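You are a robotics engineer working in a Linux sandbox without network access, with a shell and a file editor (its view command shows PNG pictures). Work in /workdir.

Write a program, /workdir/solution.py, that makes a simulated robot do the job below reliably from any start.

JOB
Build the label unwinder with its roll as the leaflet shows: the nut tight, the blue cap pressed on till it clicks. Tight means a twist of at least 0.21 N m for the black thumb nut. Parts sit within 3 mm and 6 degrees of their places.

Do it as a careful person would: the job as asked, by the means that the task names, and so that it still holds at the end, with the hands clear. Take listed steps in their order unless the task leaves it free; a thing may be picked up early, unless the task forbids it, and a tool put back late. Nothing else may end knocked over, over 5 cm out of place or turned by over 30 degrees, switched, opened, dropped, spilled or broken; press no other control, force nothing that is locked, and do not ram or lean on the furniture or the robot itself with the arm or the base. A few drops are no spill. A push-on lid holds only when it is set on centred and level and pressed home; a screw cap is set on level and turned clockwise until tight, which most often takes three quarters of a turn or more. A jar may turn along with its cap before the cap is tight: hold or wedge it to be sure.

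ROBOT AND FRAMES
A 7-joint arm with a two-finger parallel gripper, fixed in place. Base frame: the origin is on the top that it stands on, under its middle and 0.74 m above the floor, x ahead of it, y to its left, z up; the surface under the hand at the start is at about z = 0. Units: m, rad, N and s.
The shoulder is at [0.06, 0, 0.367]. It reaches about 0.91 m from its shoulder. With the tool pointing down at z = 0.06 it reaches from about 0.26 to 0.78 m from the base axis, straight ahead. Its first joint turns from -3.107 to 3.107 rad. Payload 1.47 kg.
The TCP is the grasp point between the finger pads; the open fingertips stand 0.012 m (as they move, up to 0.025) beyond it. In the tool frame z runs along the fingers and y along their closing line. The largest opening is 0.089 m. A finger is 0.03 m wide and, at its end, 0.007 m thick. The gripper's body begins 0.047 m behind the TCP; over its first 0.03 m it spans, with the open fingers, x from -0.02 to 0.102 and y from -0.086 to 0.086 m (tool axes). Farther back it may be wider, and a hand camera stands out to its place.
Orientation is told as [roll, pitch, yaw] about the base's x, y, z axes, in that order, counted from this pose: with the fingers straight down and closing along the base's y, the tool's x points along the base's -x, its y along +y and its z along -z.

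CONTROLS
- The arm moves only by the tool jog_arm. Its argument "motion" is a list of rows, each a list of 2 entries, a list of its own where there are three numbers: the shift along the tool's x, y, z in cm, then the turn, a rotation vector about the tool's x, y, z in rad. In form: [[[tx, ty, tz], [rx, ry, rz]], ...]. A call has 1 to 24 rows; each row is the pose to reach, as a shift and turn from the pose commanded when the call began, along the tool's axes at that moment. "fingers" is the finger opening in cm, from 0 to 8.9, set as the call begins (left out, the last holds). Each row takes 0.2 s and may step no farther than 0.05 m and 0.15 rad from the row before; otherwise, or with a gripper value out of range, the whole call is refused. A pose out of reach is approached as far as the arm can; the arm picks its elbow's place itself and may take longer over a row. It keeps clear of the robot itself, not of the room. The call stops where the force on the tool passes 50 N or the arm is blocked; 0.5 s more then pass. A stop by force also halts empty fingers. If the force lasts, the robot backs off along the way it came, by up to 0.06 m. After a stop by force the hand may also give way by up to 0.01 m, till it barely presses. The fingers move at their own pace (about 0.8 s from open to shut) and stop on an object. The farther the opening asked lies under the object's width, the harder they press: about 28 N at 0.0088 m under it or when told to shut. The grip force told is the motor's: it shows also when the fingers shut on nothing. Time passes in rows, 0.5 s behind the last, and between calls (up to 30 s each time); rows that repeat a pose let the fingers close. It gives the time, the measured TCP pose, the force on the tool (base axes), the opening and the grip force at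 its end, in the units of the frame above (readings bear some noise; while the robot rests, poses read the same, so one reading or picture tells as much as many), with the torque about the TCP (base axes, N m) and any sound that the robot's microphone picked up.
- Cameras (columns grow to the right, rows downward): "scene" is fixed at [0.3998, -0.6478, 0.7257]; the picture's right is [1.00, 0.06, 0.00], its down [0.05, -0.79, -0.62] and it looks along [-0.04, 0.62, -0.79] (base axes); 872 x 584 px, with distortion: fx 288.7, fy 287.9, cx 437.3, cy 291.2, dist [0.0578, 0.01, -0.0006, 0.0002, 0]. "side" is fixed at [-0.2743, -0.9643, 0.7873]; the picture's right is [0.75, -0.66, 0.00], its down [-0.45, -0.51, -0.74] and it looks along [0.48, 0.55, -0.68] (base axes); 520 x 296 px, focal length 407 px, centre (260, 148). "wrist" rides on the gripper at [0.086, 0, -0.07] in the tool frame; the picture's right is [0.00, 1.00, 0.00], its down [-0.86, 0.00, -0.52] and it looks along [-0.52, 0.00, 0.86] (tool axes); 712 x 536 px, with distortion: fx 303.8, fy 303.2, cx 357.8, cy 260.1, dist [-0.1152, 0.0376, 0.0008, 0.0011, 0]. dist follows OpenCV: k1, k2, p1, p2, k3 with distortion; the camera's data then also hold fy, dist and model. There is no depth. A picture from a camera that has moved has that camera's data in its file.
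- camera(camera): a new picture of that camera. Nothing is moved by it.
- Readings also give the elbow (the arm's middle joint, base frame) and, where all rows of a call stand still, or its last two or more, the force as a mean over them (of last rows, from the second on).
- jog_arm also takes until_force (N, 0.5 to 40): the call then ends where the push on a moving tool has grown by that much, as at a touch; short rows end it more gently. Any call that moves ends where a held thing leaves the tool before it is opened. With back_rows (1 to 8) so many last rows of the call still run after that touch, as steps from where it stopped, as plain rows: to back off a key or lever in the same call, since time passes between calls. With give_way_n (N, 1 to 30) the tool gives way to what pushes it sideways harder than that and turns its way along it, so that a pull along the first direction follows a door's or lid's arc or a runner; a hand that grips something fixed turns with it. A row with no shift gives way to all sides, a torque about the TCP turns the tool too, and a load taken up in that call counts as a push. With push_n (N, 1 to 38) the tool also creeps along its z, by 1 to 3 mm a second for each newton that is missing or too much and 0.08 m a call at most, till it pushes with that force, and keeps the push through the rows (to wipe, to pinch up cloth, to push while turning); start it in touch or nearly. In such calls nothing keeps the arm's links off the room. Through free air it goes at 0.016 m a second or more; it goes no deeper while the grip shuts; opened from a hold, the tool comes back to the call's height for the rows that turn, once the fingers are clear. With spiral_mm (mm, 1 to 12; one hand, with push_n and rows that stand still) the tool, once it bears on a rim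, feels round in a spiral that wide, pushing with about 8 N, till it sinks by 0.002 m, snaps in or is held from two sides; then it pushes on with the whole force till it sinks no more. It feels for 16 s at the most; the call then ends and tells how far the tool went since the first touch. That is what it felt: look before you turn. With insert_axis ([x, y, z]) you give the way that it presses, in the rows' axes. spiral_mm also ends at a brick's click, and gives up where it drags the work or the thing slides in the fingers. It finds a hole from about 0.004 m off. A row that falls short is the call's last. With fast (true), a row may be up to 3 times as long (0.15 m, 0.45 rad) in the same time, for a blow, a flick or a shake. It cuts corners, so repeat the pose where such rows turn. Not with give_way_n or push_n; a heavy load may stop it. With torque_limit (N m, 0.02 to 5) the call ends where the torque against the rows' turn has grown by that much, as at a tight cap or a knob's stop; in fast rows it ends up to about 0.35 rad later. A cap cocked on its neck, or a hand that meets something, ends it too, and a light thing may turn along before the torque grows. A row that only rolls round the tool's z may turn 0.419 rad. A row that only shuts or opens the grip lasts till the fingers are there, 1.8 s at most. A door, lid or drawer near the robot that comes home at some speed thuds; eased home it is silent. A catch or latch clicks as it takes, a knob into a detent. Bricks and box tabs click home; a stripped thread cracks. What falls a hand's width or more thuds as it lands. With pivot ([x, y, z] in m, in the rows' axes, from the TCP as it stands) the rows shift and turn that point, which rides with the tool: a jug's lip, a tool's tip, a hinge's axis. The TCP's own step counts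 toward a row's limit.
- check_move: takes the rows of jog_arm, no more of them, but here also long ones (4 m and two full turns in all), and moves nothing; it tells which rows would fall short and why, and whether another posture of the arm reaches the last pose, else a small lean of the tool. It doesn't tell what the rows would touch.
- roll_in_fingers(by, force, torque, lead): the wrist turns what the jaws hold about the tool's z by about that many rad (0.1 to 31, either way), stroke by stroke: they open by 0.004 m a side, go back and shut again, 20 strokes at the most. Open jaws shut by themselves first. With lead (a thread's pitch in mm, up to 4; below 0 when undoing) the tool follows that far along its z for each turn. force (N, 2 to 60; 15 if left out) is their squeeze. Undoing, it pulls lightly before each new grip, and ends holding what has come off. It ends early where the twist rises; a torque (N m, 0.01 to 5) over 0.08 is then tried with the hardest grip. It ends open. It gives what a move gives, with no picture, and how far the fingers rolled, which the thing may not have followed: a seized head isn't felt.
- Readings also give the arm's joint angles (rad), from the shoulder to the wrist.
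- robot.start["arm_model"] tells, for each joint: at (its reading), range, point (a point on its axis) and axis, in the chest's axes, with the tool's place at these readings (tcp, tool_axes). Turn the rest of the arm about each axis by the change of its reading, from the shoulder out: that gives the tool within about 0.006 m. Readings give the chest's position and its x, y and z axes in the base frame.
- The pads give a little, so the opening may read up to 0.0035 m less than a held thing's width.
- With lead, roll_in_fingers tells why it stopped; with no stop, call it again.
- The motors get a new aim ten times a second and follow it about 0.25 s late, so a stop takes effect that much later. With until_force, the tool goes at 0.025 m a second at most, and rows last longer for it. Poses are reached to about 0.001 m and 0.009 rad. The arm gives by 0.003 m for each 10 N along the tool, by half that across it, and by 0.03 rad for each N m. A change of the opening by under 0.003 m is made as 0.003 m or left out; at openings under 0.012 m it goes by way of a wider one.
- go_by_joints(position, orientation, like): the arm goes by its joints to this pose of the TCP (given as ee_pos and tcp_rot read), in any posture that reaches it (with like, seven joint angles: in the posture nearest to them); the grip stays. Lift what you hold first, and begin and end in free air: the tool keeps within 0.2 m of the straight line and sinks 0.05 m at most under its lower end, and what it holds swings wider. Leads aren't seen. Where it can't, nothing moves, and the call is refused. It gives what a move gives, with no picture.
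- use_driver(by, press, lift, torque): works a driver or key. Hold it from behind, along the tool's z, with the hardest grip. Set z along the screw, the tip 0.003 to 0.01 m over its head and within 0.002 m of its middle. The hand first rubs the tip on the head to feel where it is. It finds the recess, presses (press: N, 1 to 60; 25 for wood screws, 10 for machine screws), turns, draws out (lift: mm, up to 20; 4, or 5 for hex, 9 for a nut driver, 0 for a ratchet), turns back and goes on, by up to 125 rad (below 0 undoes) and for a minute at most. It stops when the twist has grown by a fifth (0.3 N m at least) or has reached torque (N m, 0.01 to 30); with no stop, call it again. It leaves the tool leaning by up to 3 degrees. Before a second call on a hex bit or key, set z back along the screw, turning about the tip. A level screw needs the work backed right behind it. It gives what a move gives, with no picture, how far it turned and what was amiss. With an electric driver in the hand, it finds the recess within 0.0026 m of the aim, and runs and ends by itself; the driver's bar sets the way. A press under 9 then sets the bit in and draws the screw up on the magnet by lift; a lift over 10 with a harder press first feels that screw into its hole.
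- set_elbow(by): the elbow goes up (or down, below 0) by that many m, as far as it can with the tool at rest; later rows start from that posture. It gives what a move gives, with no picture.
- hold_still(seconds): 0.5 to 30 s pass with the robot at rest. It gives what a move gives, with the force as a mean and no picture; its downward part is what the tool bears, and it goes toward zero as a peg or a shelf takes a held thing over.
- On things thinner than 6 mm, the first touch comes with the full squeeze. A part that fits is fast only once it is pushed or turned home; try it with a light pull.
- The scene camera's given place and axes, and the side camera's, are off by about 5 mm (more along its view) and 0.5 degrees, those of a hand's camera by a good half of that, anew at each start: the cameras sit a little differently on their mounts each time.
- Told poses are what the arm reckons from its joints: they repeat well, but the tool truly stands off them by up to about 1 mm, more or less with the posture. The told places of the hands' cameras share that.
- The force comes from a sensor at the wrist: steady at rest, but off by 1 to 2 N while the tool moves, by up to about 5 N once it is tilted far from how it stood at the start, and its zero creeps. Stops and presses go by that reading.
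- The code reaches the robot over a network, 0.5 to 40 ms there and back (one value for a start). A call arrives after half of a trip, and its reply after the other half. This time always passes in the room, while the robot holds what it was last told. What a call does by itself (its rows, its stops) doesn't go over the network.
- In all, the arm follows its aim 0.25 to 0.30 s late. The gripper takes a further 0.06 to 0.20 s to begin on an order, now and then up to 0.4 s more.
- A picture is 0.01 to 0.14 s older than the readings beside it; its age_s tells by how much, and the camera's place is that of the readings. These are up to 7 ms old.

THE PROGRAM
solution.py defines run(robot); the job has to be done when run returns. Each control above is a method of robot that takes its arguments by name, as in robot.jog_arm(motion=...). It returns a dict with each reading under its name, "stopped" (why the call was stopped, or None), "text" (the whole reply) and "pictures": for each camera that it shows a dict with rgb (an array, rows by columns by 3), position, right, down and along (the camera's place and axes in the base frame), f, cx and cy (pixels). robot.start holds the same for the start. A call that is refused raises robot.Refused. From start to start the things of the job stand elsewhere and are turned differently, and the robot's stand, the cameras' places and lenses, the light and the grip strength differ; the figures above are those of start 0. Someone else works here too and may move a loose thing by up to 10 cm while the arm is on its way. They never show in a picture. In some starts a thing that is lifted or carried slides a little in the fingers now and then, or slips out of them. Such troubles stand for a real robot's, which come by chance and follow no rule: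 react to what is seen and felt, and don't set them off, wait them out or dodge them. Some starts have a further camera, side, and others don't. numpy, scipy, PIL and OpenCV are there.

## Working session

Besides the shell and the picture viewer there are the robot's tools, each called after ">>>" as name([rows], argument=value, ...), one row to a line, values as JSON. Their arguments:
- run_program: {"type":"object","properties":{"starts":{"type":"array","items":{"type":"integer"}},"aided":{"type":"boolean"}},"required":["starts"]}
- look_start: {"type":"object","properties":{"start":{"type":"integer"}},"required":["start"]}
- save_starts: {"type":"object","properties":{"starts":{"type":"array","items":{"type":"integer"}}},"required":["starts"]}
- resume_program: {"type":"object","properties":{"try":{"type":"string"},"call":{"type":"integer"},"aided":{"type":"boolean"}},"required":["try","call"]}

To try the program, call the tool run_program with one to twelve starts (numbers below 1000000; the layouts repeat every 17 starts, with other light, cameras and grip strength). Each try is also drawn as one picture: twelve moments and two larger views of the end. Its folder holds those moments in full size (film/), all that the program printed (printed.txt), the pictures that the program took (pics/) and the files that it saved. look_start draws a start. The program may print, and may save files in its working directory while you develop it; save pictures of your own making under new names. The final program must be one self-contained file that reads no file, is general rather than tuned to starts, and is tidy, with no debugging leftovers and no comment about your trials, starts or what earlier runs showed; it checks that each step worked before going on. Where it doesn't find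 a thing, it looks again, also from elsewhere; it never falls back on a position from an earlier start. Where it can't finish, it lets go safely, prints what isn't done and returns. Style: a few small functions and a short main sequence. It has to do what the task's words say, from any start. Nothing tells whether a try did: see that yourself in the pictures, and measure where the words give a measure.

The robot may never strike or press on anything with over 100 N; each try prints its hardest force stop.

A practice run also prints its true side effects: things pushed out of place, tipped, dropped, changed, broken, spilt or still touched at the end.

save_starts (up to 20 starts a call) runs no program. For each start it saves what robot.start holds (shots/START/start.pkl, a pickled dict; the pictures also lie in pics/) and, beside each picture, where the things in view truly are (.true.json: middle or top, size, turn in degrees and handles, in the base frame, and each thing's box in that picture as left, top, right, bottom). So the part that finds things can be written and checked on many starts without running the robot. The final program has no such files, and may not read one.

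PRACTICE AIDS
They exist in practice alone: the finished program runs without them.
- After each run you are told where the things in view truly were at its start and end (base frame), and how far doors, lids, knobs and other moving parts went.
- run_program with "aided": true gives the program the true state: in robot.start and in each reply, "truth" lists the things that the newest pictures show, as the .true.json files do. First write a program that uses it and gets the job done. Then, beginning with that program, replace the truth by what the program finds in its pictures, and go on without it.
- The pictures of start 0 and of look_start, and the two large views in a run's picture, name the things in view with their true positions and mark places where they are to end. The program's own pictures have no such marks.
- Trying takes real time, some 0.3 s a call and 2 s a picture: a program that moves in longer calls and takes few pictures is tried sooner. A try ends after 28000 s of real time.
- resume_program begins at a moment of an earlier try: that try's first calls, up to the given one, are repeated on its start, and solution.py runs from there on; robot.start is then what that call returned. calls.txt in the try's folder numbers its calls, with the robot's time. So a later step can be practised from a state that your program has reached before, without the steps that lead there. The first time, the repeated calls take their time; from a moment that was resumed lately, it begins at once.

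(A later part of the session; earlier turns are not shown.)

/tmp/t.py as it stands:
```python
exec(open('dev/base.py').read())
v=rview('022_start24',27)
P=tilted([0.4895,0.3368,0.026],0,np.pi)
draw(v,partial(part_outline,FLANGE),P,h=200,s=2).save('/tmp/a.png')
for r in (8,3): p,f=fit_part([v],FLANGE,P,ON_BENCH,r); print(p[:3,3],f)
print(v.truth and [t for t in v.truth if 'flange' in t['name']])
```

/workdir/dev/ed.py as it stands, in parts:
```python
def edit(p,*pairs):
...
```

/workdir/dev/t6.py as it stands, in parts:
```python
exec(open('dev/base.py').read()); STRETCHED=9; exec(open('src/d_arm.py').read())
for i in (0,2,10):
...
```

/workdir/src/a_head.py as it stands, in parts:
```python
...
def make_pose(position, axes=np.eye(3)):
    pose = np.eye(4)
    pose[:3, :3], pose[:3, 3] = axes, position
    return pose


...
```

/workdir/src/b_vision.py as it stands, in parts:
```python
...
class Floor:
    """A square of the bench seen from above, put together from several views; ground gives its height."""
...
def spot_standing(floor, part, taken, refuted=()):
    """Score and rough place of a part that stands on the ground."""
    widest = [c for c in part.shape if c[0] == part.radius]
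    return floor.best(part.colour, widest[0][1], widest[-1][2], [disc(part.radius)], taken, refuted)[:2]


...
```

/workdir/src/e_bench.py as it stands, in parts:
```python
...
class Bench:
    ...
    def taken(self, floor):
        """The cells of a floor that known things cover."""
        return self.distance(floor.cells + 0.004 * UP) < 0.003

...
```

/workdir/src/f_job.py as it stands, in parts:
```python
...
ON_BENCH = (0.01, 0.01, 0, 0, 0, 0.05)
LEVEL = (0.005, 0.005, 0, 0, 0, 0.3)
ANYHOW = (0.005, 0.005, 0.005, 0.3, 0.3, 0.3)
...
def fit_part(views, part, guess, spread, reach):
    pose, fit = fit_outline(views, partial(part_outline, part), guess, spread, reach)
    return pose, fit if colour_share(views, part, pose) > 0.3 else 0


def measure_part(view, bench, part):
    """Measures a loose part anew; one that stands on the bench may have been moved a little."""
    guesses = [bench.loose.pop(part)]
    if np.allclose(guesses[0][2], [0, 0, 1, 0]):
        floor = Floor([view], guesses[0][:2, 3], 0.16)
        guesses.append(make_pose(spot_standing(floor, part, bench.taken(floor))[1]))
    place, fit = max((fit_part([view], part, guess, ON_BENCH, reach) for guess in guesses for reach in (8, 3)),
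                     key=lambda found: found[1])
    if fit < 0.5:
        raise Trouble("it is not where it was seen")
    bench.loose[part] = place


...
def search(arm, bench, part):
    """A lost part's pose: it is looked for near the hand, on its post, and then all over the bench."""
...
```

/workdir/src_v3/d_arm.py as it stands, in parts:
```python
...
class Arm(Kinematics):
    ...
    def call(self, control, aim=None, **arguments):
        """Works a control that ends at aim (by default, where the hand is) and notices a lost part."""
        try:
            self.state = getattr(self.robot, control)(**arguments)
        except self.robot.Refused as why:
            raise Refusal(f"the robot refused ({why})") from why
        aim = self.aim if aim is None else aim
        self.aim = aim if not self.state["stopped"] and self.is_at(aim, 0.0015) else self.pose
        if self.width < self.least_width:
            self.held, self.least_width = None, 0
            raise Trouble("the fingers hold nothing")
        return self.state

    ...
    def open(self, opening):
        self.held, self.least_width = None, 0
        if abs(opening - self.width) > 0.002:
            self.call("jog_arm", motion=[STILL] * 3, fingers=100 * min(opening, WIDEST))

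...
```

View /tmp/a.png

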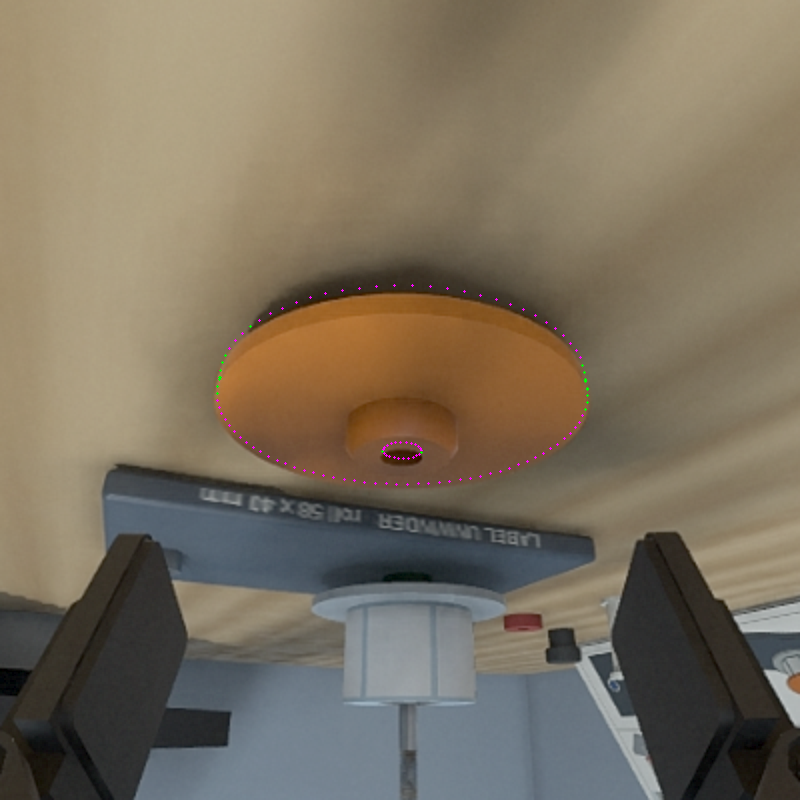

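```bash
cd /workdir && cat > /tmp/e.py <<'E'
exec(open('dev/ed.py').read())
edit('src/f_job.py',
("LEVEL = (","FALLEN = (0.01, 0.01, 0.001, 0, 0, 0.05)\nLEVEL = ("),
('''    guesses = [bench.loose.pop(part)]
    if np.allclose(guesses[0][2], [0, 0, 1, 0]):
        floor = Floor([view], guesses[0][:2, 3], 0.16)
        guesses.append(make_pose(spot_standing(floor, part, bench.taken(floor))[1]))
    place, fit = max((fit_part([view], part, guess, ON_BENCH, reach) for guess in guesses for reach in (8, 3)),
''','''    guesses = [bench.loose.pop(part)]
    if np.allclose(guesses[0][2], [0, 0, 1, 0]):
        floor = Floor([view], guesses[0][:2, 3], 0.16)
        guesses.append(make_pose(spot_standing(floor, part, bench.taken(floor))[1]))
    spread = ON_BENCH if guesses[0][2, 2] > 0.99 else FALLEN
    place, fit = max((fit_part([view], part, guess, spread, reach) for guess in guesses for reach in (8, 3)),
'''))
edit('src/d_arm.py',
("        if self.width < self.least_width:","        if self.width < self.least_width or \"held thing left\" in str(self.state[\"stopped\"]):"))
E
python3 /tmp/e.py; sed -i 's/ON_BENCH,r)/FALLEN,r)/' /tmp/t.py; python3 /tmp/t.py; grep -h "held thing left" runs/0[12]*/log.txt | grep -v "w=0.0[0-2]" | cut -c1-250 | head; grep -h -A1 "held thing left" runs/0[12]*/log.txt | grep -v "held thing left\|^--\|Trouble" | head
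```

```text
[0.4893 0.3368 0.0276] 1.0
[0.4893 0.3368 0.0276] 1.0
[{'name': 'orange flange', 'centre': [0.49, 0.337, 0.013], 'size': [0.08, 0.08, 0.026], 'yaw': -98.0, 'tilt': 180, 'foot_top_z': [0.0, 0.026]}]
  #23 jog_a {'motion': 17} t=40.1 p=[0.0841, -0.5877, 0.0507] r=[-0.007, 0.003, 1.688] F=[0.2, 0.3, -0.1] Tz=0.01 w=0.0 g=22.6 q=[-0.  -0.1] stopped in row 15: the held thing left the tool; the commanded pose is now the measured on 
  #97 jog_a {'motion': 16, 'until_force': 4} t=170.5 p=[0.0677, -0.4973, 0.0342] r=[0.005, 1.223, -0.23] F=[-0.3, -0.5, -1.9] Tz=-0.09 w=0.0561 g=2.5 q=[-0.1  2.6] stopped in row 16: the held thing left the tool; the commanded pose is now the measure
red brake ring: the fingers hold nothing at [0.4287, -0.6606, 0.1866] t=158.2
Not done: the fingers hold nothing
green bush: the fingers hold nothing at [0.2976, -0.3027, 0.201] t=46.0
green bush: the fingers hold nothing at [0.3285, -0.1895, 0.2006] t=35.5
orange flange: the fingers hold nothing at [0.4411, 0.4037, 0.147] t=124.8
red brake ring: the fingers hold nothing at [0.1132, -0.5688, 0.0557] t=178.1
  #98 jog_a {'motion': 3, 'fingers': 7.41} t=172.2 p=[0.0675, -0.4972, 0.0341] r=[0.005, 1.223, -0.23] F=[-0.6, 0.0, -1.6] Tz=-0.04 w=0.0741 g=0.0 q=[-0.1  2.6]  
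```

```bash
cd /workdir && ./mk drop 0 0.05 "PLATTER, FLANGE, NUT, SPOOL, CAP"
```

```text
1456 solution.py
```

>>> run_program(starts=[8,15,6,12,2], aided=true)

```text
start 8: the program ran to its end; ended at 1059 s after 738 calls; force stops 0; side effects: unwinder platter is still touched; picture: runs/023_start8/film.png
truly, at the start (base frame, m): unwinder base middle [0.177, -0.276, 0.055], turned 32.0 degrees; green bush middle [0.14, -0.45, 0.006], turned 126.0 degrees; grey platter middle [0.388, -0.105, 0.014], turned 57.0 degrees; narrow label roll middle [0.383, -0.626, 0.02], turned 18.0 degrees; orange flange middle [0.368, -0.315, 0.013], turned 16.0 degrees; red brake ring middle [0.32, -0.435, 0.005], turned -99.0 degrees; guide spool middle [0.356, -0.542, 0.026], turned -143.0 degrees; black thumb nut middle [0.384, -0.415, 0.015], turned 41.0 degrees; blue end cap middle [0.215, -0.497, 0.009], turned -93.0 degrees; green bottle middle [0.27, -0.01, 0.044], turned 35.0 degrees; pink bottle middle [0.2, -0.01, 0.044], turned -40.0 degrees; unwinder leaflet middle [0.596, -0.286, 0.133], turned -94.0 degrees; orange bottle middle [0.27, 0.06, 0.044], turned 10.0 degrees; green bottle middle [0.2, 0.06, 0.044], turned -65.0 degrees; purple bottle middle [0.34, 0.06, 0.044], turned 85.0 degrees
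truly, at the end (base frame, m): unwinder base middle [0.177, -0.276, 0.055], turned 32.0 degrees; green bush middle [0.147, -0.295, 0.02], turned 147.0 degrees; grey platter middle [0.224, -0.221, 0.289], turned -42.0 degrees; narrow label roll middle [0.383, -0.626, 0.02], turned 18.0 degrees; orange flange middle [0.368, -0.315, 0.013], turned 16.0 degrees; red brake ring middle [0.32, -0.435, 0.005], turned -99.0 degrees; guide spool middle [0.356, -0.542, 0.026], turned -143.0 degrees; black thumb nut middle [0.384, -0.415, 0.015], turned 41.0 degrees; blue end cap middle [0.215, -0.497, 0.009], turned -93.0 degrees; pink bottle middle [0.2, -0.01, 0.044], turned -40.0 degrees; green bottle middle [0.27, -0.01, 0.044], turned 35.0 degrees; green bottle middle [0.2, 0.06, 0.044], turned -65.0 degrees; orange bottle middle [0.27, 0.06, 0.044], turned 10.0 degrees; purple bottle middle [0.34, 0.06, 0.044], turned 85.0 degrees; unwinder leaflet middle [0.596, -0.286, 0.133], turned -94.0 degrees
DROP grey platter lean 0.00 at [0.2429, -0.2172, 0.1502]
Trouble with the grey platter: dropped.
solution.py:1399: RuntimeWarning: invalid value encountered in arccos
  def _pose(P): return f'{(P[:3,3]*1000).round(1)} tilt {np.degrees(np.arccos(min(1,P[2,2]))):.1f} yaw {np.degrees(np.arctan2(P[1,0],P[0,0])):.1f}'
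Trouble with the grey platter: the hand did not get where it should (stopped).
Trouble with the grey platter: it is nowhere to be seen.
Trouble with the grey platter: it is nowhere to be seen.
Trouble with the grey platter: it is nowhere to be seen.
Trouble with the grey platter: it is nowhere to be seen.
Stopped: the grey platter could not be put on. Not done: grey platter, label roll, orange flange, red brake ring, black thumb nut, guide spool, blue end cap

start 15: the program ran to its end; ended at 947 s after 662 calls; force stops 0; side effects: none; picture: runs/023_start15/film.png
truly, at the start (base frame, m): unwinder base middle [0.153, 0.422, 0.055], turned 73.0 degrees; green bush middle [0.184, 0.588, 0.006], turned 180.0 degrees; grey platter middle [0.374, 0.599, 0.014], turned 62.0 degrees; narrow label roll middle [0.276, 0.15, 0.02], turned -75.0 degrees; orange flange middle [0.297, 0.454, 0.013], turned -88.0 degrees; red brake ring middle [0.433, 0.242, 0.005], turned -160.0 degrees; guide spool middle [0.369, 0.378, 0.026], turned -95.0 degrees; black thumb nut middle [0.198, 0.101, 0.015], turned 73.0 degrees; blue end cap middle [0.408, 0.309, 0.009], turned -109.0 degrees
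truly, at the end (base frame, m): unwinder base middle [0.153, 0.422, 0.055], turned 73.0 degrees; green bush middle [0.143, 0.389, 0.02], turned -86.0 degrees; grey platter middle [0.161, 0.415, 0.06], turned 134.0 degrees; narrow label roll middle [0.276, 0.15, 0.02], turned -75.0 degrees; orange flange middle [0.297, 0.454, 0.013], turned -88.0 degrees; red brake ring middle [0.433, 0.242, 0.005], turned -160.0 degrees; guide spool middle [0.369, 0.378, 0.026], turned -95.0 degrees; black thumb nut middle [0.198, 0.101, 0.015], turned 73.0 degrees; blue end cap middle [0.408, 0.309, 0.009], turned -109.0 degrees; pink bottle middle [0.2, 0.74, 0.044], turned -40.0 degrees; green bottle middle [0.27, 0.74, 0.044], turned 35.0 degrees; green bottle middle [0.2, 0.81, 0.044], turned -65.0 degrees; orange bottle middle [0.27, 0.81, 0.044], turned 10.0 degrees; purple bottle middle [0.34, 0.81, 0.044], turned 85.0 degrees; orange bottle middle [0.2, 0.88, 0.044], turned -90.0 degrees; purple bottle middle [0.27, 0.88, 0.044], turned -15.0 degrees
DROP grey platter lean 0.00 at [0.1666, 0.4102, 0.15]
Trouble with the grey platter: dropped.
Trouble with the grey platter: the hand finds no room.
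Trouble with the grey platter: the hand finds no room.
solution.py:1399: RuntimeWarning: invalid value encountered in arccos
  def _pose(P): return f'{(P[:3,3]*1000).round(1)} tilt {np.degrees(np.arccos(min(1,P[2,2]))):.1f} yaw {np.degrees(np.arctan2(P[1,0],P[0,0])):.1f}'
Trouble with the grey platter: it is nowhere to be seen.
Trouble with the grey platter: the hand finds no room.
Trouble with the grey platter: the hand finds no room.
Stopped: the grey platter could not be put on. Not done: grey platter, label roll, orange flange, red brake ring, black thumb nut, guide spool, blue end cap

start 6: the program ran to its end; ended at 1335 s after 739 calls; force stops 0; side effects: none; picture: runs/023_start6/film.png
truly, at the start (base frame, m): unwinder base middle [0.188, -0.379, 0.055], turned 166.0 degrees; green bush middle [0.464, -0.388, 0.006], turned -171.0 degrees; grey platter middle [0.395, -0.152, 0.014], turned -66.0 degrees; narrow label roll middle [0.334, -0.528, 0.02], turned -146.0 degrees; orange flange middle [0.384, -0.333, 0.013], turned -84.0 degrees; red brake ring middle [0.453, -0.52, 0.005], turned -3.0 degrees; guide spool middle [0.364, -0.411, 0.026], turned 179.0 degrees; black thumb nut middle [0.233, -0.674, 0.015], turned -2.0 degrees; blue end cap middle [0.008, -0.651, 0.009], turned 166.0 degrees; green bottle middle [0.27, -0.06, 0.044], turned 35.0 degrees; purple bottle middle [0.34, 0.01, 0.044], turned 85.0 degrees; unwinder leaflet middle [0.605, -0.42, 0.133], turned -89.0 degrees; orange bottle middle [0.27, 0.01, 0.044], turned 10.0 degrees; pink bottle middle [0.2, -0.06, 0.044], turned -40.0 degrees
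truly, at the end (base frame, m): unwinder base middle [0.188, -0.379, 0.055], turned 166.0 degrees; green bush middle [0.222, -0.387, 0.02], turned -113.0 degrees; grey platter middle [0.222, -0.387, 0.04], turned 172.0 degrees; narrow label roll middle [0.222, -0.386, 0.05], turned 175.0 degrees; orange flange middle [0.222, -0.386, 0.075], turned -169.0 degrees; red brake ring middle [0.222, -0.387, 0.093], turned 68.0 degrees; guide spool middle [0.115, -0.361, 0.048], turned 64.0 degrees; black thumb nut middle [0.222, -0.387, 0.112], turned -145.0 degrees; blue end cap middle [0.115, -0.361, 0.084], turned 178.0 degrees; pink bottle middle [0.2, -0.06, 0.044], turned -40.0 degrees; green bottle middle [0.27, -0.06, 0.044], turned 35.0 degrees
DROP grey platter lean 0.00 at [0.2562, -0.34, 0.17]
Trouble with the grey platter: dropped.
DROP orange flange lean 0.00 at [0.303, -0.3582, 0.0699]
Trouble with the orange flange: dropped.
DROP black thumb nut lean -0.66 at [0.2286, -0.5299, 0.0499]
Trouble with the black thumb nut: dropped.
The nut bears a twist of 0.32 N m.
DROP guide spool lean -0.71 at [0.2399, -0.3851, 0.1698]
Trouble with the guide spool: dropped.
DROP blue end cap lean -0.53 at [0.0727, -0.4769, 0.0498]
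Trouble with the blue end cap: dropped.
Trouble with the blue end cap: it has swung in the fingers.
Trouble with the blue end cap: it cannot be taken upright.
The cap has clicked.
The unwinder is built.

start 12: the program ran to its end; ended at 1341 s after 755 calls; force stops 0; side effects: unwinder roller on the floor; picture: runs/023_start12/film.png
truly, at the start (base frame, m): unwinder base middle [0.26, 0.3, 0.055], turned -90.0 degrees; green bush middle [0.137, 0.277, 0.006], turned -61.0 degrees; grey platter middle [0.254, 0.508, 0.014], turned 169.0 degrees; narrow label roll middle [0.123, 0.35, 0.02], turned -148.0 degrees; orange flange middle [0.417, 0.216, 0.013], turned -113.0 degrees; red brake ring middle [0.427, 0.096, 0.005], turned 172.0 degrees; guide spool middle [0.325, 0.144, 0.026], turned 41.0 degrees; black thumb nut middle [0.228, 0.148, 0.015], turned -148.0 degrees; blue end cap middle [0.424, 0.376, 0.009], turned -149.0 degrees; pink bottle middle [0.2, 0.64, 0.044], turned -40.0 degrees; green bottle middle [0.27, 0.64, 0.044], turned 35.0 degrees; green bottle middle [0.2, 0.71, 0.044], turned -65.0 degrees
truly, at the end (base frame, m): unwinder base middle [0.26, 0.3, 0.055], turned -90.0 degrees; green bush middle [0.26, 0.335, 0.02], turned -147.0 degrees; grey platter middle [0.26, 0.335, 0.04], turned 122.0 degrees; narrow label roll middle [0.259, 0.334, 0.05], turned 140.0 degrees; orange flange middle [0.26, 0.335, 0.075], turned -65.0 degrees; red brake ring middle [0.26, 0.335, 0.093], turned -156.0 degrees; guide spool middle [0.111, -0.026, -0.727], turned -13.0 degrees; black thumb nut middle [0.26, 0.335, 0.112], turned 47.0 degrees; blue end cap middle [0.424, 0.376, 0.009], turned -149.0 degrees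; orange bottle middle [0.27, 0.71, 0.044], turned 10.0 degrees; purple bottle middle [0.341, 0.708, 0.044], turned 85.0 degrees; green bottle middle [0.27, 0.64, 0.044], turned 35.0 degrees; purple bottle middle [0.27, 0.78, 0.044], turned -15.0 degrees; green bottle middle [0.2, 0.71, 0.044], turned -65.0 degrees; pink bottle middle [0.34, 0.78, 0.044], turned 60.0 degrees; pink bottle middle [0.2, 0.64, 0.044], turned -40.0 degrees
DROP grey platter lean 0.00 at [0.2584, 0.3693, 0.1701]
Trouble with the grey platter: dropped.
DROP orange flange lean 0.00 at [0.369, 0.2508, 0.0502]
Trouble with the orange flange: dropped.
DROP black thumb nut lean -0.82 at [0.2441, 0.242, 0.1102]
Trouble with the black thumb nut: dropped.
Trouble with the black thumb nut: it is not where it was seen.
Trouble with the black thumb nut: the hand did not get where it should (out of reach).
The nut bears a twist of 0.33 N m.
DROP guide spool lean -0.62 at [0.2791, 0.1998, 0.1095]
Trouble with the guide spool: dropped.
Trouble with the guide spool: it is not where it was seen.
Trouble with the guide spool: it is not where it was seen.
Trouble with the guide spool: it is not where it was seen.
Trouble with the guide spool: it is not where it was seen.
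Trouble with the guide spool: it is not where it was seen.
Stopped: the guide spool could not be put on. Not done: guide spool, blue end cap

start 2: the program ran to its end; ended at 936 s after 477 calls; force stops 0; side effects: none; picture: runs/023_start2/film.png
truly, at the start (base frame, m): unwinder base middle [0.482, 0.081, 0.055], turned 35.0 degrees; green bush middle [0.583, 0.269, 0.006], turned 126.0 degrees; grey platter middle [0.682, 0.156, 0.014], turned -119.0 degrees; narrow label roll middle [0.328, -0.02, 0.02], turned 45.0 degrees; orange flange middle [0.547, -0.061, 0.013], turned 131.0 degrees; red brake ring middle [0.299, 0.221, 0.005], turned 10.0 degrees; guide spool middle [0.376, -0.093, 0.026], turned -97.0 degrees; black thumb nut middle [0.415, -0.179, 0.015], turned -167.0 degrees; blue end cap middle [0.353, 0.132, 0.009], turned 178.0 degrees; unwinder leaflet middle [0.701, -0.134, 0.133], turned -135.0 degrees
truly, at the end (base frame, m): unwinder base middle [0.482, 0.081, 0.055], turned 35.0 degrees; green bush middle [0.453, 0.061, 0.02], turned 64.0 degrees; grey platter middle [0.452, 0.061, 0.04], turned 125.0 degrees; narrow label roll middle [0.452, 0.061, 0.05], turned 7.0 degrees; orange flange middle [0.452, 0.061, 0.075], turned -146.0 degrees; red brake ring middle [0.453, 0.06, 0.093], turned -77.0 degrees; guide spool middle [0.543, 0.123, 0.048], turned 159.0 degrees; black thumb nut middle [0.453, 0.061, 0.112], turned 163.0 degrees; blue end cap middle [0.543, 0.124, 0.084], turned -78.0 degrees; unwinder leaflet middle [0.701, -0.134, 0.133], turned -135.0 degrees; green bottle middle [0.714, 0.332, 0.044], turned -10.0 degrees; pink bottle middle [0.665, 0.382, 0.044], turned -85.0 degrees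; orange bottle middle [0.764, 0.382, 0.044], turned -35.0 degrees; purple bottle middle [0.813, 0.332, 0.044], turned 40.0 degrees; green bottle middle [0.714, 0.431, 0.044], turned -110.0 degrees
DROP grey platter lean 0.00 at [0.6113, 0.1273, 0.07]
Trouble with the grey platter: dropped.
DROP orange flange lean 0.00 at [0.4613, 0.0486, 0.1699]
Trouble with the orange flange: dropped.
DROP black thumb nut lean -0.97 at [0.4406, -0.0114, 0.1303]
Trouble with the black thumb nut: dropped.
The nut bears a twist of 0.30 N m.
DROP guide spool lean -0.74 at [0.5248, 0.1025, 0.1499]
Trouble with the guide spool: dropped.
DROP blue end cap lean -0.52 at [0.4462, 0.1274, 0.1098]
Trouble with the blue end cap: dropped.
The cap has clicked.
The unwinder is built.
```

```bash
cd /workdir && grep -h "measure_anyhow\|^Trouble\|^DROP" runs/023_start8/log.txt | grep -v None | cut -c1-200; ./lk 023_start8 50 90; grep -h "measure_anyhow\|^Trouble\|^DROP" runs/023_start15/log.txt | grep -v None | cut -c1-200;  grep -h "measure_anyhow\|^Trouble\|^DROP" runs/023_start12/log.txt | grep -v "None truth" | cut -c1-200; grep -h "measure_anyhow\|^Trouble\|^DROP" runs/023_start6/log.txt | grep -v "None truth" | cut -c1-200 | tail -16
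```

```text
DROP grey platter lean 0.00 at [0.2429, -0.2172, 0.1502]
Trouble with the grey platter: dropped.
 measure_anyhow grey platter [ 242.3 -219.2   55.3] tilt 65.5 yaw 94.3 truth [([0.244, -0.208, 0.061], 66, -17.0)] mid [ 0.2434 -0.2069  0.0609] (1.7s)
Trouble with the grey platter: the hand did not get where it should (stopped).
Trouble with the grey platter: it is nowhere to be seen.
Trouble with the grey platter: it is nowhere to be seen.
Trouble with the grey platter: it is nowhere to be seen.
Trouble with the grey platter: it is nowhere to be seen.
 #50 hold_ {seconds: 1} p=[0.2429,-0.2172,0.1502] r=[-0.002,0.002,0.983] w=0.0888 
DROP grey platter lean 0.00 at [0.2429,-0.2172,0.1502]
Trouble with the grey platter: dropped.
 #52 {m: 2} p=[0.2431,-0.2178,0.2002] r=[-0.004,0.002,0.983] w=0.0888 
 measure_anyhow grey platter None truth [([0.244,-0.208,0.061],66,-17.0)] mid None 
 measure_anyhow grey platter [ 242.3 -219.2 55.3] tilt 65.5 yaw 94.3 truth [([0.244,-0.208,0.061],66,-17.0)] mid [ 0.2434 -0.2069 0.0609] 
 #70 {m: 4} p=[0.2408,-0.2385,0.1255] r=[0.004,-0.406,1.484] w=0.0888 
 #71 {m: 6,uf: 8} p=[0.2413,-0.2336,0.0992] r=[0.003,-0.405,1.482] w=0.0888 
 #73 {m: 9,uf: 8} p=[0.2411,-0.2267,0.0639] r=[0.003,-0.405,1.473] w=0.0892 stopped in row 9: 
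Trouble with the grey platter: the hand did not get where it should (stopped).
 #75 {m: 6} p=[0.2374,-0.2535,0.2012] r=[-0.002,-0.398,1.471] w=0.0892 
 measure_anyhow grey platter None truth [([0.286,-0.384,0.189],87,-115.0)] mid None 
DROP grey platter lean 0.00 at [0.1666, 0.4102, 0.15]
Trouble with the grey platter: dropped.
 measure_anyhow grey platter [522.3 923.8  45.5] tilt 90.0 yaw -84.6 truth [([0.161, 0.415, 0.06], 71, 134.0)] mid [0.5236 0.9104 0.0455] (1.5s)
Trouble with the grey platter: the hand finds no room.
 measure_anyhow grey platter [521.5 924.5  45.5] tilt 90.0 yaw -84.6 truth [([0.161, 0.415, 0.06], 71, 134.0)] mid [0.5228 0.9111 0.0455] (1.5s)
Trouble with the grey platter: the hand finds no room.
Trouble with the grey platter: it is nowhere to be seen.
 measure_anyhow grey platter [523.7 895.3  45.5] tilt 90.0 yaw 92.1 truth [([0.161, 0.415, 0.06], 71, 134.0)] mid [0.5232 0.9088 0.0455] (1.7s)
Trouble with the grey platter: the hand finds no room.
 measure_anyhow grey platter [522.7 923.6  45.5] tilt 90.0 yaw -86.1 truth [([0.161, 0.415, 0.06], 71, 134.0)] mid [0.5236 0.9102 0.0455] (2.4s)
Trouble with the grey platter: the hand finds no room.
DROP grey platter lean 0.00 at [0.2584, 0.3693, 0.1701]
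Trouble with the grey platter: dropped.
 measure_anyhow grey platter [256.8 361.4  52.9] tilt 59.1 yaw 85.3 truth [([0.256, 0.373, 0.059], 60, 116.0)] mid [0.2559 0.373  0.0598] (1.5s)
DROP orange flange lean 0.00 at [0.369, 0.2508, 0.0502]
Trouble with the orange flange: dropped.
 measure_anyhow orange flange [373.4 248.3   0. ] tilt 0.0 yaw 0.0 truth [([0.373, 0.249, 0.013], 0, -30.0)] mid [0.3734 0.2483 0.013 ] (1.9s)
DROP black thumb nut lean -0.82 at [0.2441, 0.242, 0.1102]
Trouble with the black thumb nut: dropped.
 measure_anyhow black thumb nut [230.4 218.2  29.8] tilt 90.0 yaw 104.7 truth [([0.222, 0.246, 0.028], 77, 13.0)] mid [0.2267 0.2322 0.0298] (1.7s)
Trouble with the black thumb nut: it is not where it was seen.
 measure_anyhow black thumb nut [217.9 259.1  25.5] tilt 77.3 yaw -87.9 truth [([0.222, 0.246, 0.028], 77, 13.0)] mid [0.2226 0.2457 0.0287] (1.8s)
Trouble with the black thumb nut: the hand did not get where it should (out of reach).
 measure_anyhow black thumb nut [ 40.4 545.1  29. ] tilt 180.0 yaw -177.4 truth [([0.04, 0.545, 0.015], 180, -113.0)] mid [0.0404 0.5451 0.0145] (1.2s)
 measure_anyhow black thumb nut [116.4 467.8  12. ] tilt 78.7 yaw -162.6 truth [([0.102, 0.465, 0.014], 77, 127.0)] mid [0.1027 0.4644 0.0148] (1.9s)
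 measure_anyhow black thumb nut [ 89.7 454.1  11.8] tilt 78.3 yaw -168.1 truth [([0.076, 0.448, 0.014], 77, 121.0)] mid [0.0769 0.4479 0.0147] (1.7s)
 measure_anyhow black thumb nut [ 93.6 465.6   0. ] tilt 0.0 yaw 0.0 truth [([0.093, 0.466, 0.015], 0, 143.0)] mid [0.0936 0.4656 0.0145] (1.8s)
DROP guide spool lean -0.62 at [0.2791, 0.1998, 0.1095]
Trouble with the guide spool: dropped.
 measure_anyhow guide spool [373.5 714.3  13. ] tilt 90.0 yaw -169.9 truth [([0.111, -0.026, -0.727], 90, -13.0)] mid [0.3479 0.7097 0.013 ] (2.4s)
Trouble with the guide spool: it is not where it was seen.
 measure_anyhow guide spool [373.9 716.5  13. ] tilt 90.0 yaw -165.3 truth [([0.111, -0.026, -0.727], 90, -13.0)] mid [0.3487 0.7099 0.013 ] (2.3s)
Trouble with the guide spool: it is not where it was seen.
 measure_anyhow guide spool [353.2 741.3  13. ] tilt 90.0 yaw -111.4 truth [([0.111, -0.026, -0.727], 90, -13.0)] mid [0.3437 0.7171 0.013 ] (2.0s)
Trouble with the guide spool: it is not where it was seen.
 measure_anyhow guide spool [323.9 703.5  13. ] tilt 90.0 yaw 8.9 truth [([0.111, -0.026, -0.727], 90, -13.0)] mid [0.3496 0.7075 0.013 ] (2.2s)
Trouble with the guide spool: it is not where it was seen.
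 measure_anyhow guide spool [375.  715.6  13. ] tilt 90.0 yaw -162.1 truth [([0.111, -0.026, -0.727], 90, -13.0)] mid [0.3502 0.7076 0.013 ] (2.4s)
Trouble with the guide spool: it is not where it was seen.
Trouble with the guide spool: dropped.
 measure_anyhow guide spool [ 395.1 -377.9   13. ] tilt 90.0 yaw 166.5 truth [([0.37, -0.372, 0.013], 90, 76.0)] mid [ 0.3699 -0.3718  0.013 ] (1.7s)
 measure_anyhow guide spool [ 221.3 -542.9    0. ] tilt 0.0 yaw 0.0 truth [([0.402, -0.377, 0.178], 91, 78.0)] mid [ 0.2213 -0.5429  0.026 ] (1.6s)
DROP blue end cap lean -0.53 at [0.0727, -0.4769, 0.0498]
Trouble with the blue end cap: dropped.
 measure_anyhow blue end cap [ 142.2 -516.6    2.1] tilt 13.4 yaw 92.3 truth [([0.141, -0.515, 0.009], 87, -91.0)] mid [ 0.1421 -0.5147  0.0103] (1.4s)
Trouble with the blue end cap: it has swung in the fingers.
 measure_anyhow blue end cap [ 129.1 -500.1   16.8] tilt 180.0 yaw -178.7 truth [([0.129, -0.5, 0.009], 180, -165.0)] mid [ 0.1291 -0.5001  0.0084] (1.3s)
 measure_anyhow blue end cap [ 234.4 -538.5   16.8] tilt 180.0 yaw -178.8 truth [([0.235, -0.539, 0.009], 180, -52.0)] mid [ 0.2344 -0.5385  0.0084] (1.7s)
 measure_anyhow blue end cap [ 266.3 -550.2    9. ] tilt 90.0 yaw -168.6 truth [([0.258, -0.552, 0.009], 88, 93.0)] mid [ 0.2581 -0.5519  0.009 ] (1.5s)
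 measure_anyhow blue end cap [ 248.8 -548.1   16.8] tilt 180.0 yaw -179.5 truth [([0.249, -0.548, 0.009], 180, -147.0)] mid [ 0.2488 -0.5481  0.0084] (1.6s)
 measure_anyhow blue end cap [ 264.8 -551.8    9. ] tilt 90.0 yaw 151.9 truth [([0.257, -0.548, 0.009], 87, 73.0)] mid [ 0.2574 -0.5479  0.009 ] (1.6s)
 measure_anyhow blue end cap [ 250.7 -546.9   16.8] tilt 180.0 yaw -178.8 truth [([0.251, -0.547, 0.009], 180, -178.0)] mid [ 0.2507 -0.5469  0.0084] (1.6s)
Trouble with the blue end cap: it cannot be taken upright.
 measure_anyhow blue end cap [ 250.4 -547.3   16.8] tilt 180.0 yaw -179.1 truth [([0.251, -0.547, 0.009], 180, -178.0)] mid [ 0.2504 -0.5473  0.0084] (1.5s)
 measure_anyhow blue end cap [ 263.  -540.7    0. ] tilt 0.0 yaw 0.0 truth [([0.263, -0.541, 0.009], 0, -155.0)] mid [ 0.263  -0.5407  0.0084] (1.5s)
```

```bash
cd /workdir && cat > /tmp/t.py <<'E'
import glob,re
from collections import defaultdict
S=defaultdict(list)
for f in sorted(glob.glob('runs/01[5-9]*/log.txt')+glob.glob('runs/02*/log.txt')):
    L=open(f).read().split('\n'); t0=None
    for i,l in enumerate(L):
        if l.startswith('  #') and "'until_force': 7" in l and ' t=' in l: t0=float(re.search(r' t=([\d.]+)',l)[1]); g=re.search(r' g=([\d.]+)',l)[1]
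        if 'held thing left' in l and l.startswith('  #') and t0:
            nm=[x for x in L[i:i+3] if x.startswith('Trouble')]
            print(f[5:-8], nm[0][17:32] if nm else '', 'dt %.1f'%(float(re.search(r' t=([\d.]+)',l)[1])-t0), 'g',g, l.split()[1], re.search(r'p=\[[^]]*\]',l)[0], re.search(r' w=[\d.]+',l)[0], 'thud' if 'thud' in l else '')
        if l.startswith('  #') and ' pic ' in l and L[i-1].startswith('  #') and "'until_force': 8" in L[i-1] and L[i+1].startswith(' fit_outline') and float(re.search(r' g=([\d.]+)',L[i-1])[1])>5:
            fits=[]
            for x in L[i+1:i+32]:
                if not x.startswith(' fit_outline') or 'base' in x: break
                fits.append(x)
            if fits:
                z=[float(re.search(r'\[\s*\S+\s+\S+\s+(\S+?)\s*\]',x)[1]) for x in fits]; q=[float(re.search(r'q=([\d.]+)',x)[1]) for x in fits]
                k=max(range(len(q)),key=q.__getitem__); nm=fits[0].split('[')[0][13:]
                S[nm].append(round(z[k]-(107 if 'spool' in nm or 'cap' in nm else 132),0))
for k,v in S.items(): print(k,len(v),sorted(v)[:12],sorted(v)[-3:])
E
python3 /tmp/t.py
```

```text
015_start0 red brake ring: dt 3.3 g 13.2 go_by p=[0.2005, -0.5096, 0.2032]  w=0.0224 thud
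015_start13 grey platter: t dt 0.6 g 2.0 jog_a p=[0.7058, 0.1587, 0.0563]  w=0.0139 
015_start21 red brake ring: dt 3.2 g 16.4 go_by p=[0.1805, -0.3571, 0.2025]  w=0.0219 thud
015_start21 red brake ring: dt 3.5 g 15.9 go_by p=[0.234, -0.3065, 0.2035]  w=0.0224 thud
017_start10 black thumb nut dt 3.7 g 24.3 go_by p=[0.2132, -0.3805, 0.2]  w=0.0205 thud
017_start13 orange flange:  dt 2.4 g 19.8 go_by p=[0.5922, -0.0048, 0.2009]  w=0.0204 thud
017_start17 green bush: the dt 5.3 g 22.8 go_by p=[0.2833, -0.4382, 0.2036]  w=0.0139 thud
017_start17 black thumb nut dt 2.2 g 23.5 jog_a p=[0.4027, -0.3671, 0.2002]  w=0.0207 thud
017_start20 red brake ring: dt 8.3 g 15.9 jog_a p=[0.4122, 0.2864, 0.055]  w=0.0215 thud
017_start3 red brake ring: dt 3.6 g 13.3 go_by p=[0.4304, 0.2105, 0.2003]  w=0.0232 thud
017_start3 black thumb nut dt 4.2 g 27.1 go_by p=[0.5466, 0.0627, 0.2029]  w=0.0208 thud
018_start12 black thumb nut dt 9.7 g 27.6 jog_a p=[0.4221, 0.0445, 0.0984]  w=0.014 
018_start12 guide spool: th dt 9.2 g 26.6 jog_a p=[0.3891, 0.0825, 0.1268]  w=0.0092 
018_start12 guide spool: th dt 6.0 g 24.5 go_by p=[0.4687, -0.0971, 0.2008]  w=0.01 thud
021_start22 orange flange:  dt 1.7 g 23.0 jog_a p=[0.4151, -0.4062, 0.1912]  w=0.0204 thud
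021_start28 grey platter: t dt 1.3 g 25.8 jog_a p=[0.2499, -0.1752, 0.1538]  w=0.0141 
021_start28 grey platter: t dt 1.4 g 24.7 jog_a p=[0.2524, -0.174, 0.1712]  w=0.0145 
021_start28 red brake ring: dt 2.0 g 13.6 jog_a p=[0.2709, -0.5457, 0.1996]  w=0.0231 thud
021_start29 grey platter: t dt 1.4 g 26.3 jog_a p=[0.2526, 0.5065, 0.1527]  w=0.014 
021_start29 grey platter: t dt 1.4 g 25.4 jog_a p=[0.2522, 0.5068, 0.1591]  w=0.014 
021_start30 grey platter: t dt 1.5 g 26.2 jog_a p=[0.705, 0.1576, 0.1654]  w=0.014 
021_start30 red brake ring: dt 4.8 g 15.1 go_by p=[0.395, 0.1852, 0.2]  w=0.0223 thud
022_start22  dt 20.6 g 25.5 jog_a p=[0.0677, -0.4973, 0.0342]  w=0.0561 
022_start29 grey platter: t dt 1.8 g 26.3 jog_a p=[0.2525, 0.507, 0.1905]  w=0.014 
022_start29 orange flange:  dt 10.9 g 27.1 go_by p=[0.1889, 0.5234, 0.2011]  w=0.0188 thud
023_start12  dt 12.3 g 27.6 jog_a p=[0.2309, 0.4691, 0.1296]  w=0.014 thud
green bush  33 [-1.0, 0.0, 0.0, -0.0, 0.0, 0.0, -0.0, 0.0, 0.0, 0.0, 0.0, 0.0] [1.0, 1.0, 1.0]
grey platter  30 [-7.0, -7.0, -6.0, -4.0, -4.0, 0.0, 0.0, 1.0, 1.0, 1.0, 1.0, 1.0] [2.0, 2.0, 2.0]
label roll  30 [-2.0, 0.0, -0.0, 0.0, 0.0, 0.0, -0.0, 0.0, 0.0, -0.0, 0.0, 0.0] [1.0, 1.0, 1.0]
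orange flange  29 [-7.0, 0.0, 0.0, 0.0, 0.0, 0.0, 0.0, 0.0, 0.0, 0.0, 0.0, 0.0] [1.0, 2.0, 2.0]
red brake ring  25 [-1.0, -1.0, -1.0, -1.0, -1.0, -1.0, -1.0, -1.0, -0.0, -0.0, 0.0, -0.0] [0.0, 1.0, 2.0]
black thumb nut  24 [-0.0, 0.0, 0.0, 0.0, 0.0, 0.0, 0.0, 1.0, 1.0, 1.0, 1.0, 1.0] [2.0, 2.0, 2.0]
guide spool  20 [-4.0, -3.0, -0.0, 0.0, 0.0, 0.0, 0.0, 0.0, 0.0, -0.0, 1.0, 1.0] [2.0, 2.0, 2.0]
blue end cap  21 [-2.0, -2.0, -1.0, -1.0, -1.0, -1.0, -1.0, -1.0, -1.0, 0.0, -0.0, -0.0] [3.0, 3.0, 6.0]
```

```bash
cd /workdir && cat dev/anyhow.py; cat > /tmp/t.py <<'E'
import glob,re
import numpy as np
T=[];F=[];M=[]
for f in sorted(glob.glob('runs/01[89]*/log.txt')+glob.glob('runs/02*/log.txt')):
    L=open(f).read().split('\n')
    for i,l in enumerate(L):
        m=re.match(r' measure_anyhow (.*?) \[(.*?)\].*truth \[\(\[(.*?)\], (\d+).*mid \[(.*?)\]',l)
        if not m: continue
        j=i-1; q=[]
        while L[j].startswith(' fit_outline'): q.append(float(re.search(r'q=([\d.]+)',L[j])[1])); j-=1
        t=np.array(eval(m[3])); mid=np.array(m[5].split(),float); d=np.linalg.norm(t-mid)
        if t[2]>0.1: continue
        (T if d<0.003 else M if d<0.03 else F).append((max(q),m[1].split()[-1],f[5:-8]))
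print('true',len(T),sorted(T)[:22]); print('near',sorted(M)); print('false',sorted(F))
E
python3 /tmp/t.py
```

```text
exec(open('dev/base.py').read())
np.set_printoptions(precision=3,suppress=True)
def cases(pat,names=None):
    for d in sorted(glob.glob('runs/'+pat)):
        for f in sorted(glob.glob(d+'/look*.pkl')):
            L=pickle.load(open(f,'rb')); N={p.name:p for p in PARTS}; part=N[L['part']]
            if names and part.name.split()[-1] not in names: continue
            run=os.path.basename(d); tr=[t for k in L['pics'] for t in (pickle.load(open(f'{d}/st{k:03d}.pkl','rb'))['truth'] or []) if part.name.split()[-1] in t['name']]
            if len(tr)<2 or np.linalg.norm(np.array(tr[0]['centre'])-tr[-1]['centre'])>0.002: continue
            t=tr[-1]; c=np.array(t['centre'])
            if np.linalg.norm((c-L['middle'])[:2])>0.08: continue
            b=Bench(); b.plate=L['plate']; b.loose={N[n]:v for n,v in L['loose'].items()}; b.mounted={N[n]:v for n,v in L['mounted'].items()}
            vs=[rview(run,i) for i in L['pics']]
            for view in vs:
                plate = view.hull_mask(b.hulls()[:1], grow=1)
                if plate.any(): view.masks[part.colour] &= ~plate | (np.abs(np.log((view.image + 4) / (np.median(view.image[plate], 0) + 4))).max(2) > 0.3)
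                view.masks["ground"] |= view.hull_mask(b.hulls(), grow=3) & ~view.masks[part.colour]
            yield run,L['pics'][0],vs,b,part,t
if __name__=='__main__':
    for run,k,vs,b,part,t in cases(sys.argv[1],sys.argv[2:]):
        t0=time.time(); P=measure_anyhow(vs,b,part,np.array(t['centre']))
        print(run,k,part.name.split()[-1],'true tilt',t['tilt'],'got',None if P is None else (round(np.degrees(np.arccos(np.clip(P[2,2],-1,1)))),'head',round(np.degrees(np.arctan2(P[1,2],P[0,2]))),((apply(P,part.height/2*UP)-t['centre'])*1000).round(1)),round(time.time()-t0,1))
true 92 [(0.72, 'nut', '023_start12'), (0.73, 'cap', '019_start2'), (0.73, 'cap', '023_start6'), (0.74, 'cap', '023_start2'), (0.76, 'cap', '019_start2'), (0.77, 'cap', '020_start4'), (0.8, 'cap', '019_start2'), (0.8, 'nut', '020_start4'), (0.81, 'cap', '023_start6'), (0.82, 'bush', '019_start2'), (0.84, 'platter', '023_start12'), (0.85, 'platter', '020_start9'), (0.85, 'spool', '020_start4'), (0.86, 'cap', '023_start6'), (0.86, 'nut', '019_start16'), (0.87, 'flange', '020_start9'), (0.87, 'platter', '020_start8'), (0.88, 'bush', '019_start16'), (0.88, 'nut', '023_start12'), (0.88, 'platter', '023_start8'), (0.88, 'spool', '020_start8'), (0.89, 'bush', '019_start6')]
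near [(0.53, 'nut', '023_start12'), (0.71, 'cap', '019_start2')]
false [(0.51, 'spool', '023_start12'), (0.52, 'platter', '023_start15'), (0.52, 'platter', '023_start15'), (0.52, 'platter', '023_start15'), (0.54, 'platter', '023_start15'), (0.55, 'spool', '023_start12'), (0.58, 'spool', '023_start12'), (0.59, 'spool', '023_start12'), (0.59, 'spool', '023_start12'), (0.61, 'spool', '020_start9'), (0.64, 'spool', '020_start9'), (0.65, 'spool', '020_start9'), (0.68, 'spool', '020_start9')]
```

```bash
cd /workdir && OMP_NUM_THREADS=1 python3 dev/anyhow.py '02[03]*' platter flange 2>&1 | cut -c1-150; sed -n '/^DROP/,$p' runs/023_start15/log.txt | grep -v "^ fit" | head -24 | cut -c1-170
```

```text
020_start15 14 platter true tilt 0 got (0, 'head', 0, array([-0.6,  0.3, -0.5])) 2.4
020_start15 30 flange true tilt 38 got (38, 'head', -27, array([-0.2, -0.3,  0.1])) 2.6
020_start15 33 flange true tilt 38 got (38, 'head', -26, array([0.1, 0.1, 0.2])) 2.6
020_start15 36 flange true tilt 38 got (38, 'head', -26, array([-0.1,  0.2,  0.2])) 2.9
020_start15 42 flange true tilt 38 got (38, 'head', -27, array([0.1, 0.1, 0.2])) 2.9
020_start15 66 flange true tilt 38 got (38, 'head', -27, array([-0.2, -0.3,  1. ])) 2.9
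020_start4 20 platter true tilt 0 got (0, 'head', 0, array([ 0.1, -1.4, -0.5])) 2.5
020_start4 36 flange true tilt 0 got (0, 'head', 0, array([ 0.2, -0.4,  0. ])) 2.9
020_start8 22 platter true tilt 0 got (0, 'head', 0, array([-0.4,  0.3, -0.5])) 2.5
020_start8 41 flange true tilt 0 got (0, 'head', 0, array([0.5, 0.6, 0. ])) 2.8
020_start9 17 platter true tilt 0 got (0, 'head', 0, array([ 0.2,  1.3, -0.5])) 2.4
020_start9 41 flange true tilt 11 got (12, 'head', -168, array([-0.5, -0.1,  0.1])) 2.8
020_start9 48 flange true tilt 0 got (0, 'head', 0, array([-0.5,  1.2,  0. ])) 2.8
023_start12 14 platter true tilt 60 got None 2.4
023_start12 26 platter true tilt 60 got (120, 'head', -85, array([  1.3, -20.7,  -8.7])) 2.3
023_start12 48 flange true tilt 0 got (0, 'head', 0, array([ 0.4, -0.7,  0. ])) 2.6
023_start15 14 platter true tilt 71 got None 2.4
023_start15 23 platter true tilt 71 got None 2.3
023_start15 41 platter true tilt 71 got None 2.4
023_start15 50 platter true tilt 71 got None 2.3
023_start15 56 platter true tilt 71 got None 2.3
023_start15 62 platter true tilt 71 got None 2.3
023_start15 65 platter true tilt 71 got None 2.3
023_start15 80 platter true tilt 71 got None 2.3
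023_start15 83 platter true tilt 71 got None 2.4
023_start15 101 platter true tilt 71 got None 2.4
023_start15 122 platter true tilt 71 got None 2.3
023_start15 125 platter true tilt 71 got None 2.4
023_start15 128 platter true tilt 71 got (71, 'head', 48, array([-0.7,  0.1,  1.4])) 2.4
023_start15 131 platter true tilt 71 got None 2.4
023_start15 164 platter true tilt 71 got None 2.3
023_start15 170 platter true tilt 71 got None 2.3
023_start15 173 platter true tilt 71 got None 2.3
023_start15 185 platter true tilt 71 got None 2.3
023_start15 191 platter true tilt 71 got None 2.4
023_start15 197 platter true tilt 71 got None 2.4
023_start15 212 platter true tilt 71 got None 2.7
023_start15 227 platter true tilt 71 got None 2.6
023_start15 230 platter true tilt 71 got (70, 'head', 49, array([-0.7, -0.3,  1.4])) 2.4
023_start15 233 platter true tilt 71 got None 2.7
023_start15 239 platter true tilt 71 got None 2.5
023_start15 263 platter true tilt 71 got None 2.4
023_start15 266 platter true tilt 71 got None 2.4
023_start15 269 platter true tilt 71 got None 2.3
023_start15 272 platter true tilt 71 got None 2.4
023_start2 14 platter true tilt 10 got (11, 'head', 35, array([-0.8, -0.2, -0.2])) 2.3
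023_start2 30 flange true tilt 180 got (180, 'head', 5, array([-1.1,  0.2,  0. ])) 2.4
023_start2 39 flange true tilt 180 got (180, 'head', 1, array([-0.8, -1.8,  0. ])) 2.6
023_start2 48 flange true tilt 0 got (0, 'head', 0, array([-1.6, -1.1,  0. ])) 2.6
023_start6 14 platter true tilt 0 got (0, 'head', 0, array([-0.2,  0.5, -0.5])) 2.3
023_start6 27 flange true tilt 14 got (14, 'head', -12, array([-0.2,  0.8,  0.5])) 2.6
023_start8 14 platter true tilt 66 got (65, 'head', 85, array([-0.6,  1.1, -0.1])) 2.3
DROP grey platter lean 0.00 at [0.1666, 0.4102, 0.15]
Trouble with the grey platter: dropped.
  #56 jog_a {'motion': 3, 'fingers': 8.9} t=89.0 p=[0.1666, 0.4102, 0.15] r=[-0.002, 0.003, -0.824] F=[0.0, 0.0, 0.4] Tz=0.01 w=0.0885 g=0.1 q=[ 0.1 -1. ]  
  #57 jog_a {'motion': 2} t=89.9 p=[0.1665, 0.4104, 0.2] r=[0.0, 0.003, -0.824] F=[0.0, -0.1, 0.3] Tz=0.01 w=0.0885 g=0.0 q=[ 0.1 -1. ]  
  #58 go_by {} t=91.7 p=[0.1073, 0.3996, 0.2001] r=[0.0, 0.0, 0.174] F=[0.2, 0.0, 0.3] Tz=0.01 w=0.0885 g=0.1 q=[ 0.2 -1.9]  
  #59 pic 14 wrist
  #60 go_by {} t=94.6 p=[0.1815, 0.4688, 0.1995] r=[0.0, 0.0, -1.827] F=[0.4, 0.5, 0.5] Tz=0.01 w=0.0885 g=0.0 q=[0.1 0. ]  
  #61 pic 15 wrist
  #62 go_by {} t=97.5 p=[0.213, 0.3717, 0.1993] r=[-0.004, -0.004, 2.459] F=[-0.1, 0.2, 0.4] Tz=0.0 w=0.0885 g=0.0 q=[-0.1  1.9]  
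  #63 pic 16 wrist
 find_on_post grey platter None (0.8s)
 spot_standing grey platter 0.53 [0.311 0.11  0.   ] (0.0s)
 spot_lying grey platter 0.61 [0.464 0.536 0.   ] (0.0s)
  #64 go_by {} t=101.7 p=[0.2871, 0.4051, 0.2] r=[0.0, -0.003, -1.709] F=[0.1, -0.2, 0.0] Tz=0.01 w=0.0885 g=0.1 q=[ 0.  -0.4]  
  #65 go_by {} t=104.9 p=[0.3606, 0.4379, 0.2002] r=[-0.003, 0.0, 0.427] F=[0.0, 0.1, 0.4] Tz=0.02 w=0.0885 g=0.2 q=[ 0.1 -2.6]  
  #66 pic 17 wrist
  #67 go_by {} t=106.3 p=[0.3537, 0.5381, 0.1999] r=[0.0, -0.002, -0.017] F=[0.1, -0.2, -0.1] Tz=0.01 w=0.0885 g=0.0 q=[ 0. -2.]  
  #68 pic 18 wrist
  #69 go_by {} t=107.7 p=[0.2645, 0.4899, 0.1999] r=[0.0, -0.002, 0.232] F=[0.2, 0.2, 0.5] Tz=0.01 w=0.0885 g=0.1 q=[ 0.  -2.2]  
  #70 pic 19 wrist
 spot_standing grey platter 0.47 [0.522 0.544 0.   ] (0.0s)
 spot_lying grey platter 0.51 [0.459 0.517 0.   ] (0.0s)
 measure_anyhow grey platter None truth [([0.161, 0.415, 0.06], 71, 134.0)] mid None (1.8s)
 spot_standing grey platter 0.53 [0.311 0.11  0.   ] (0.0s)
```

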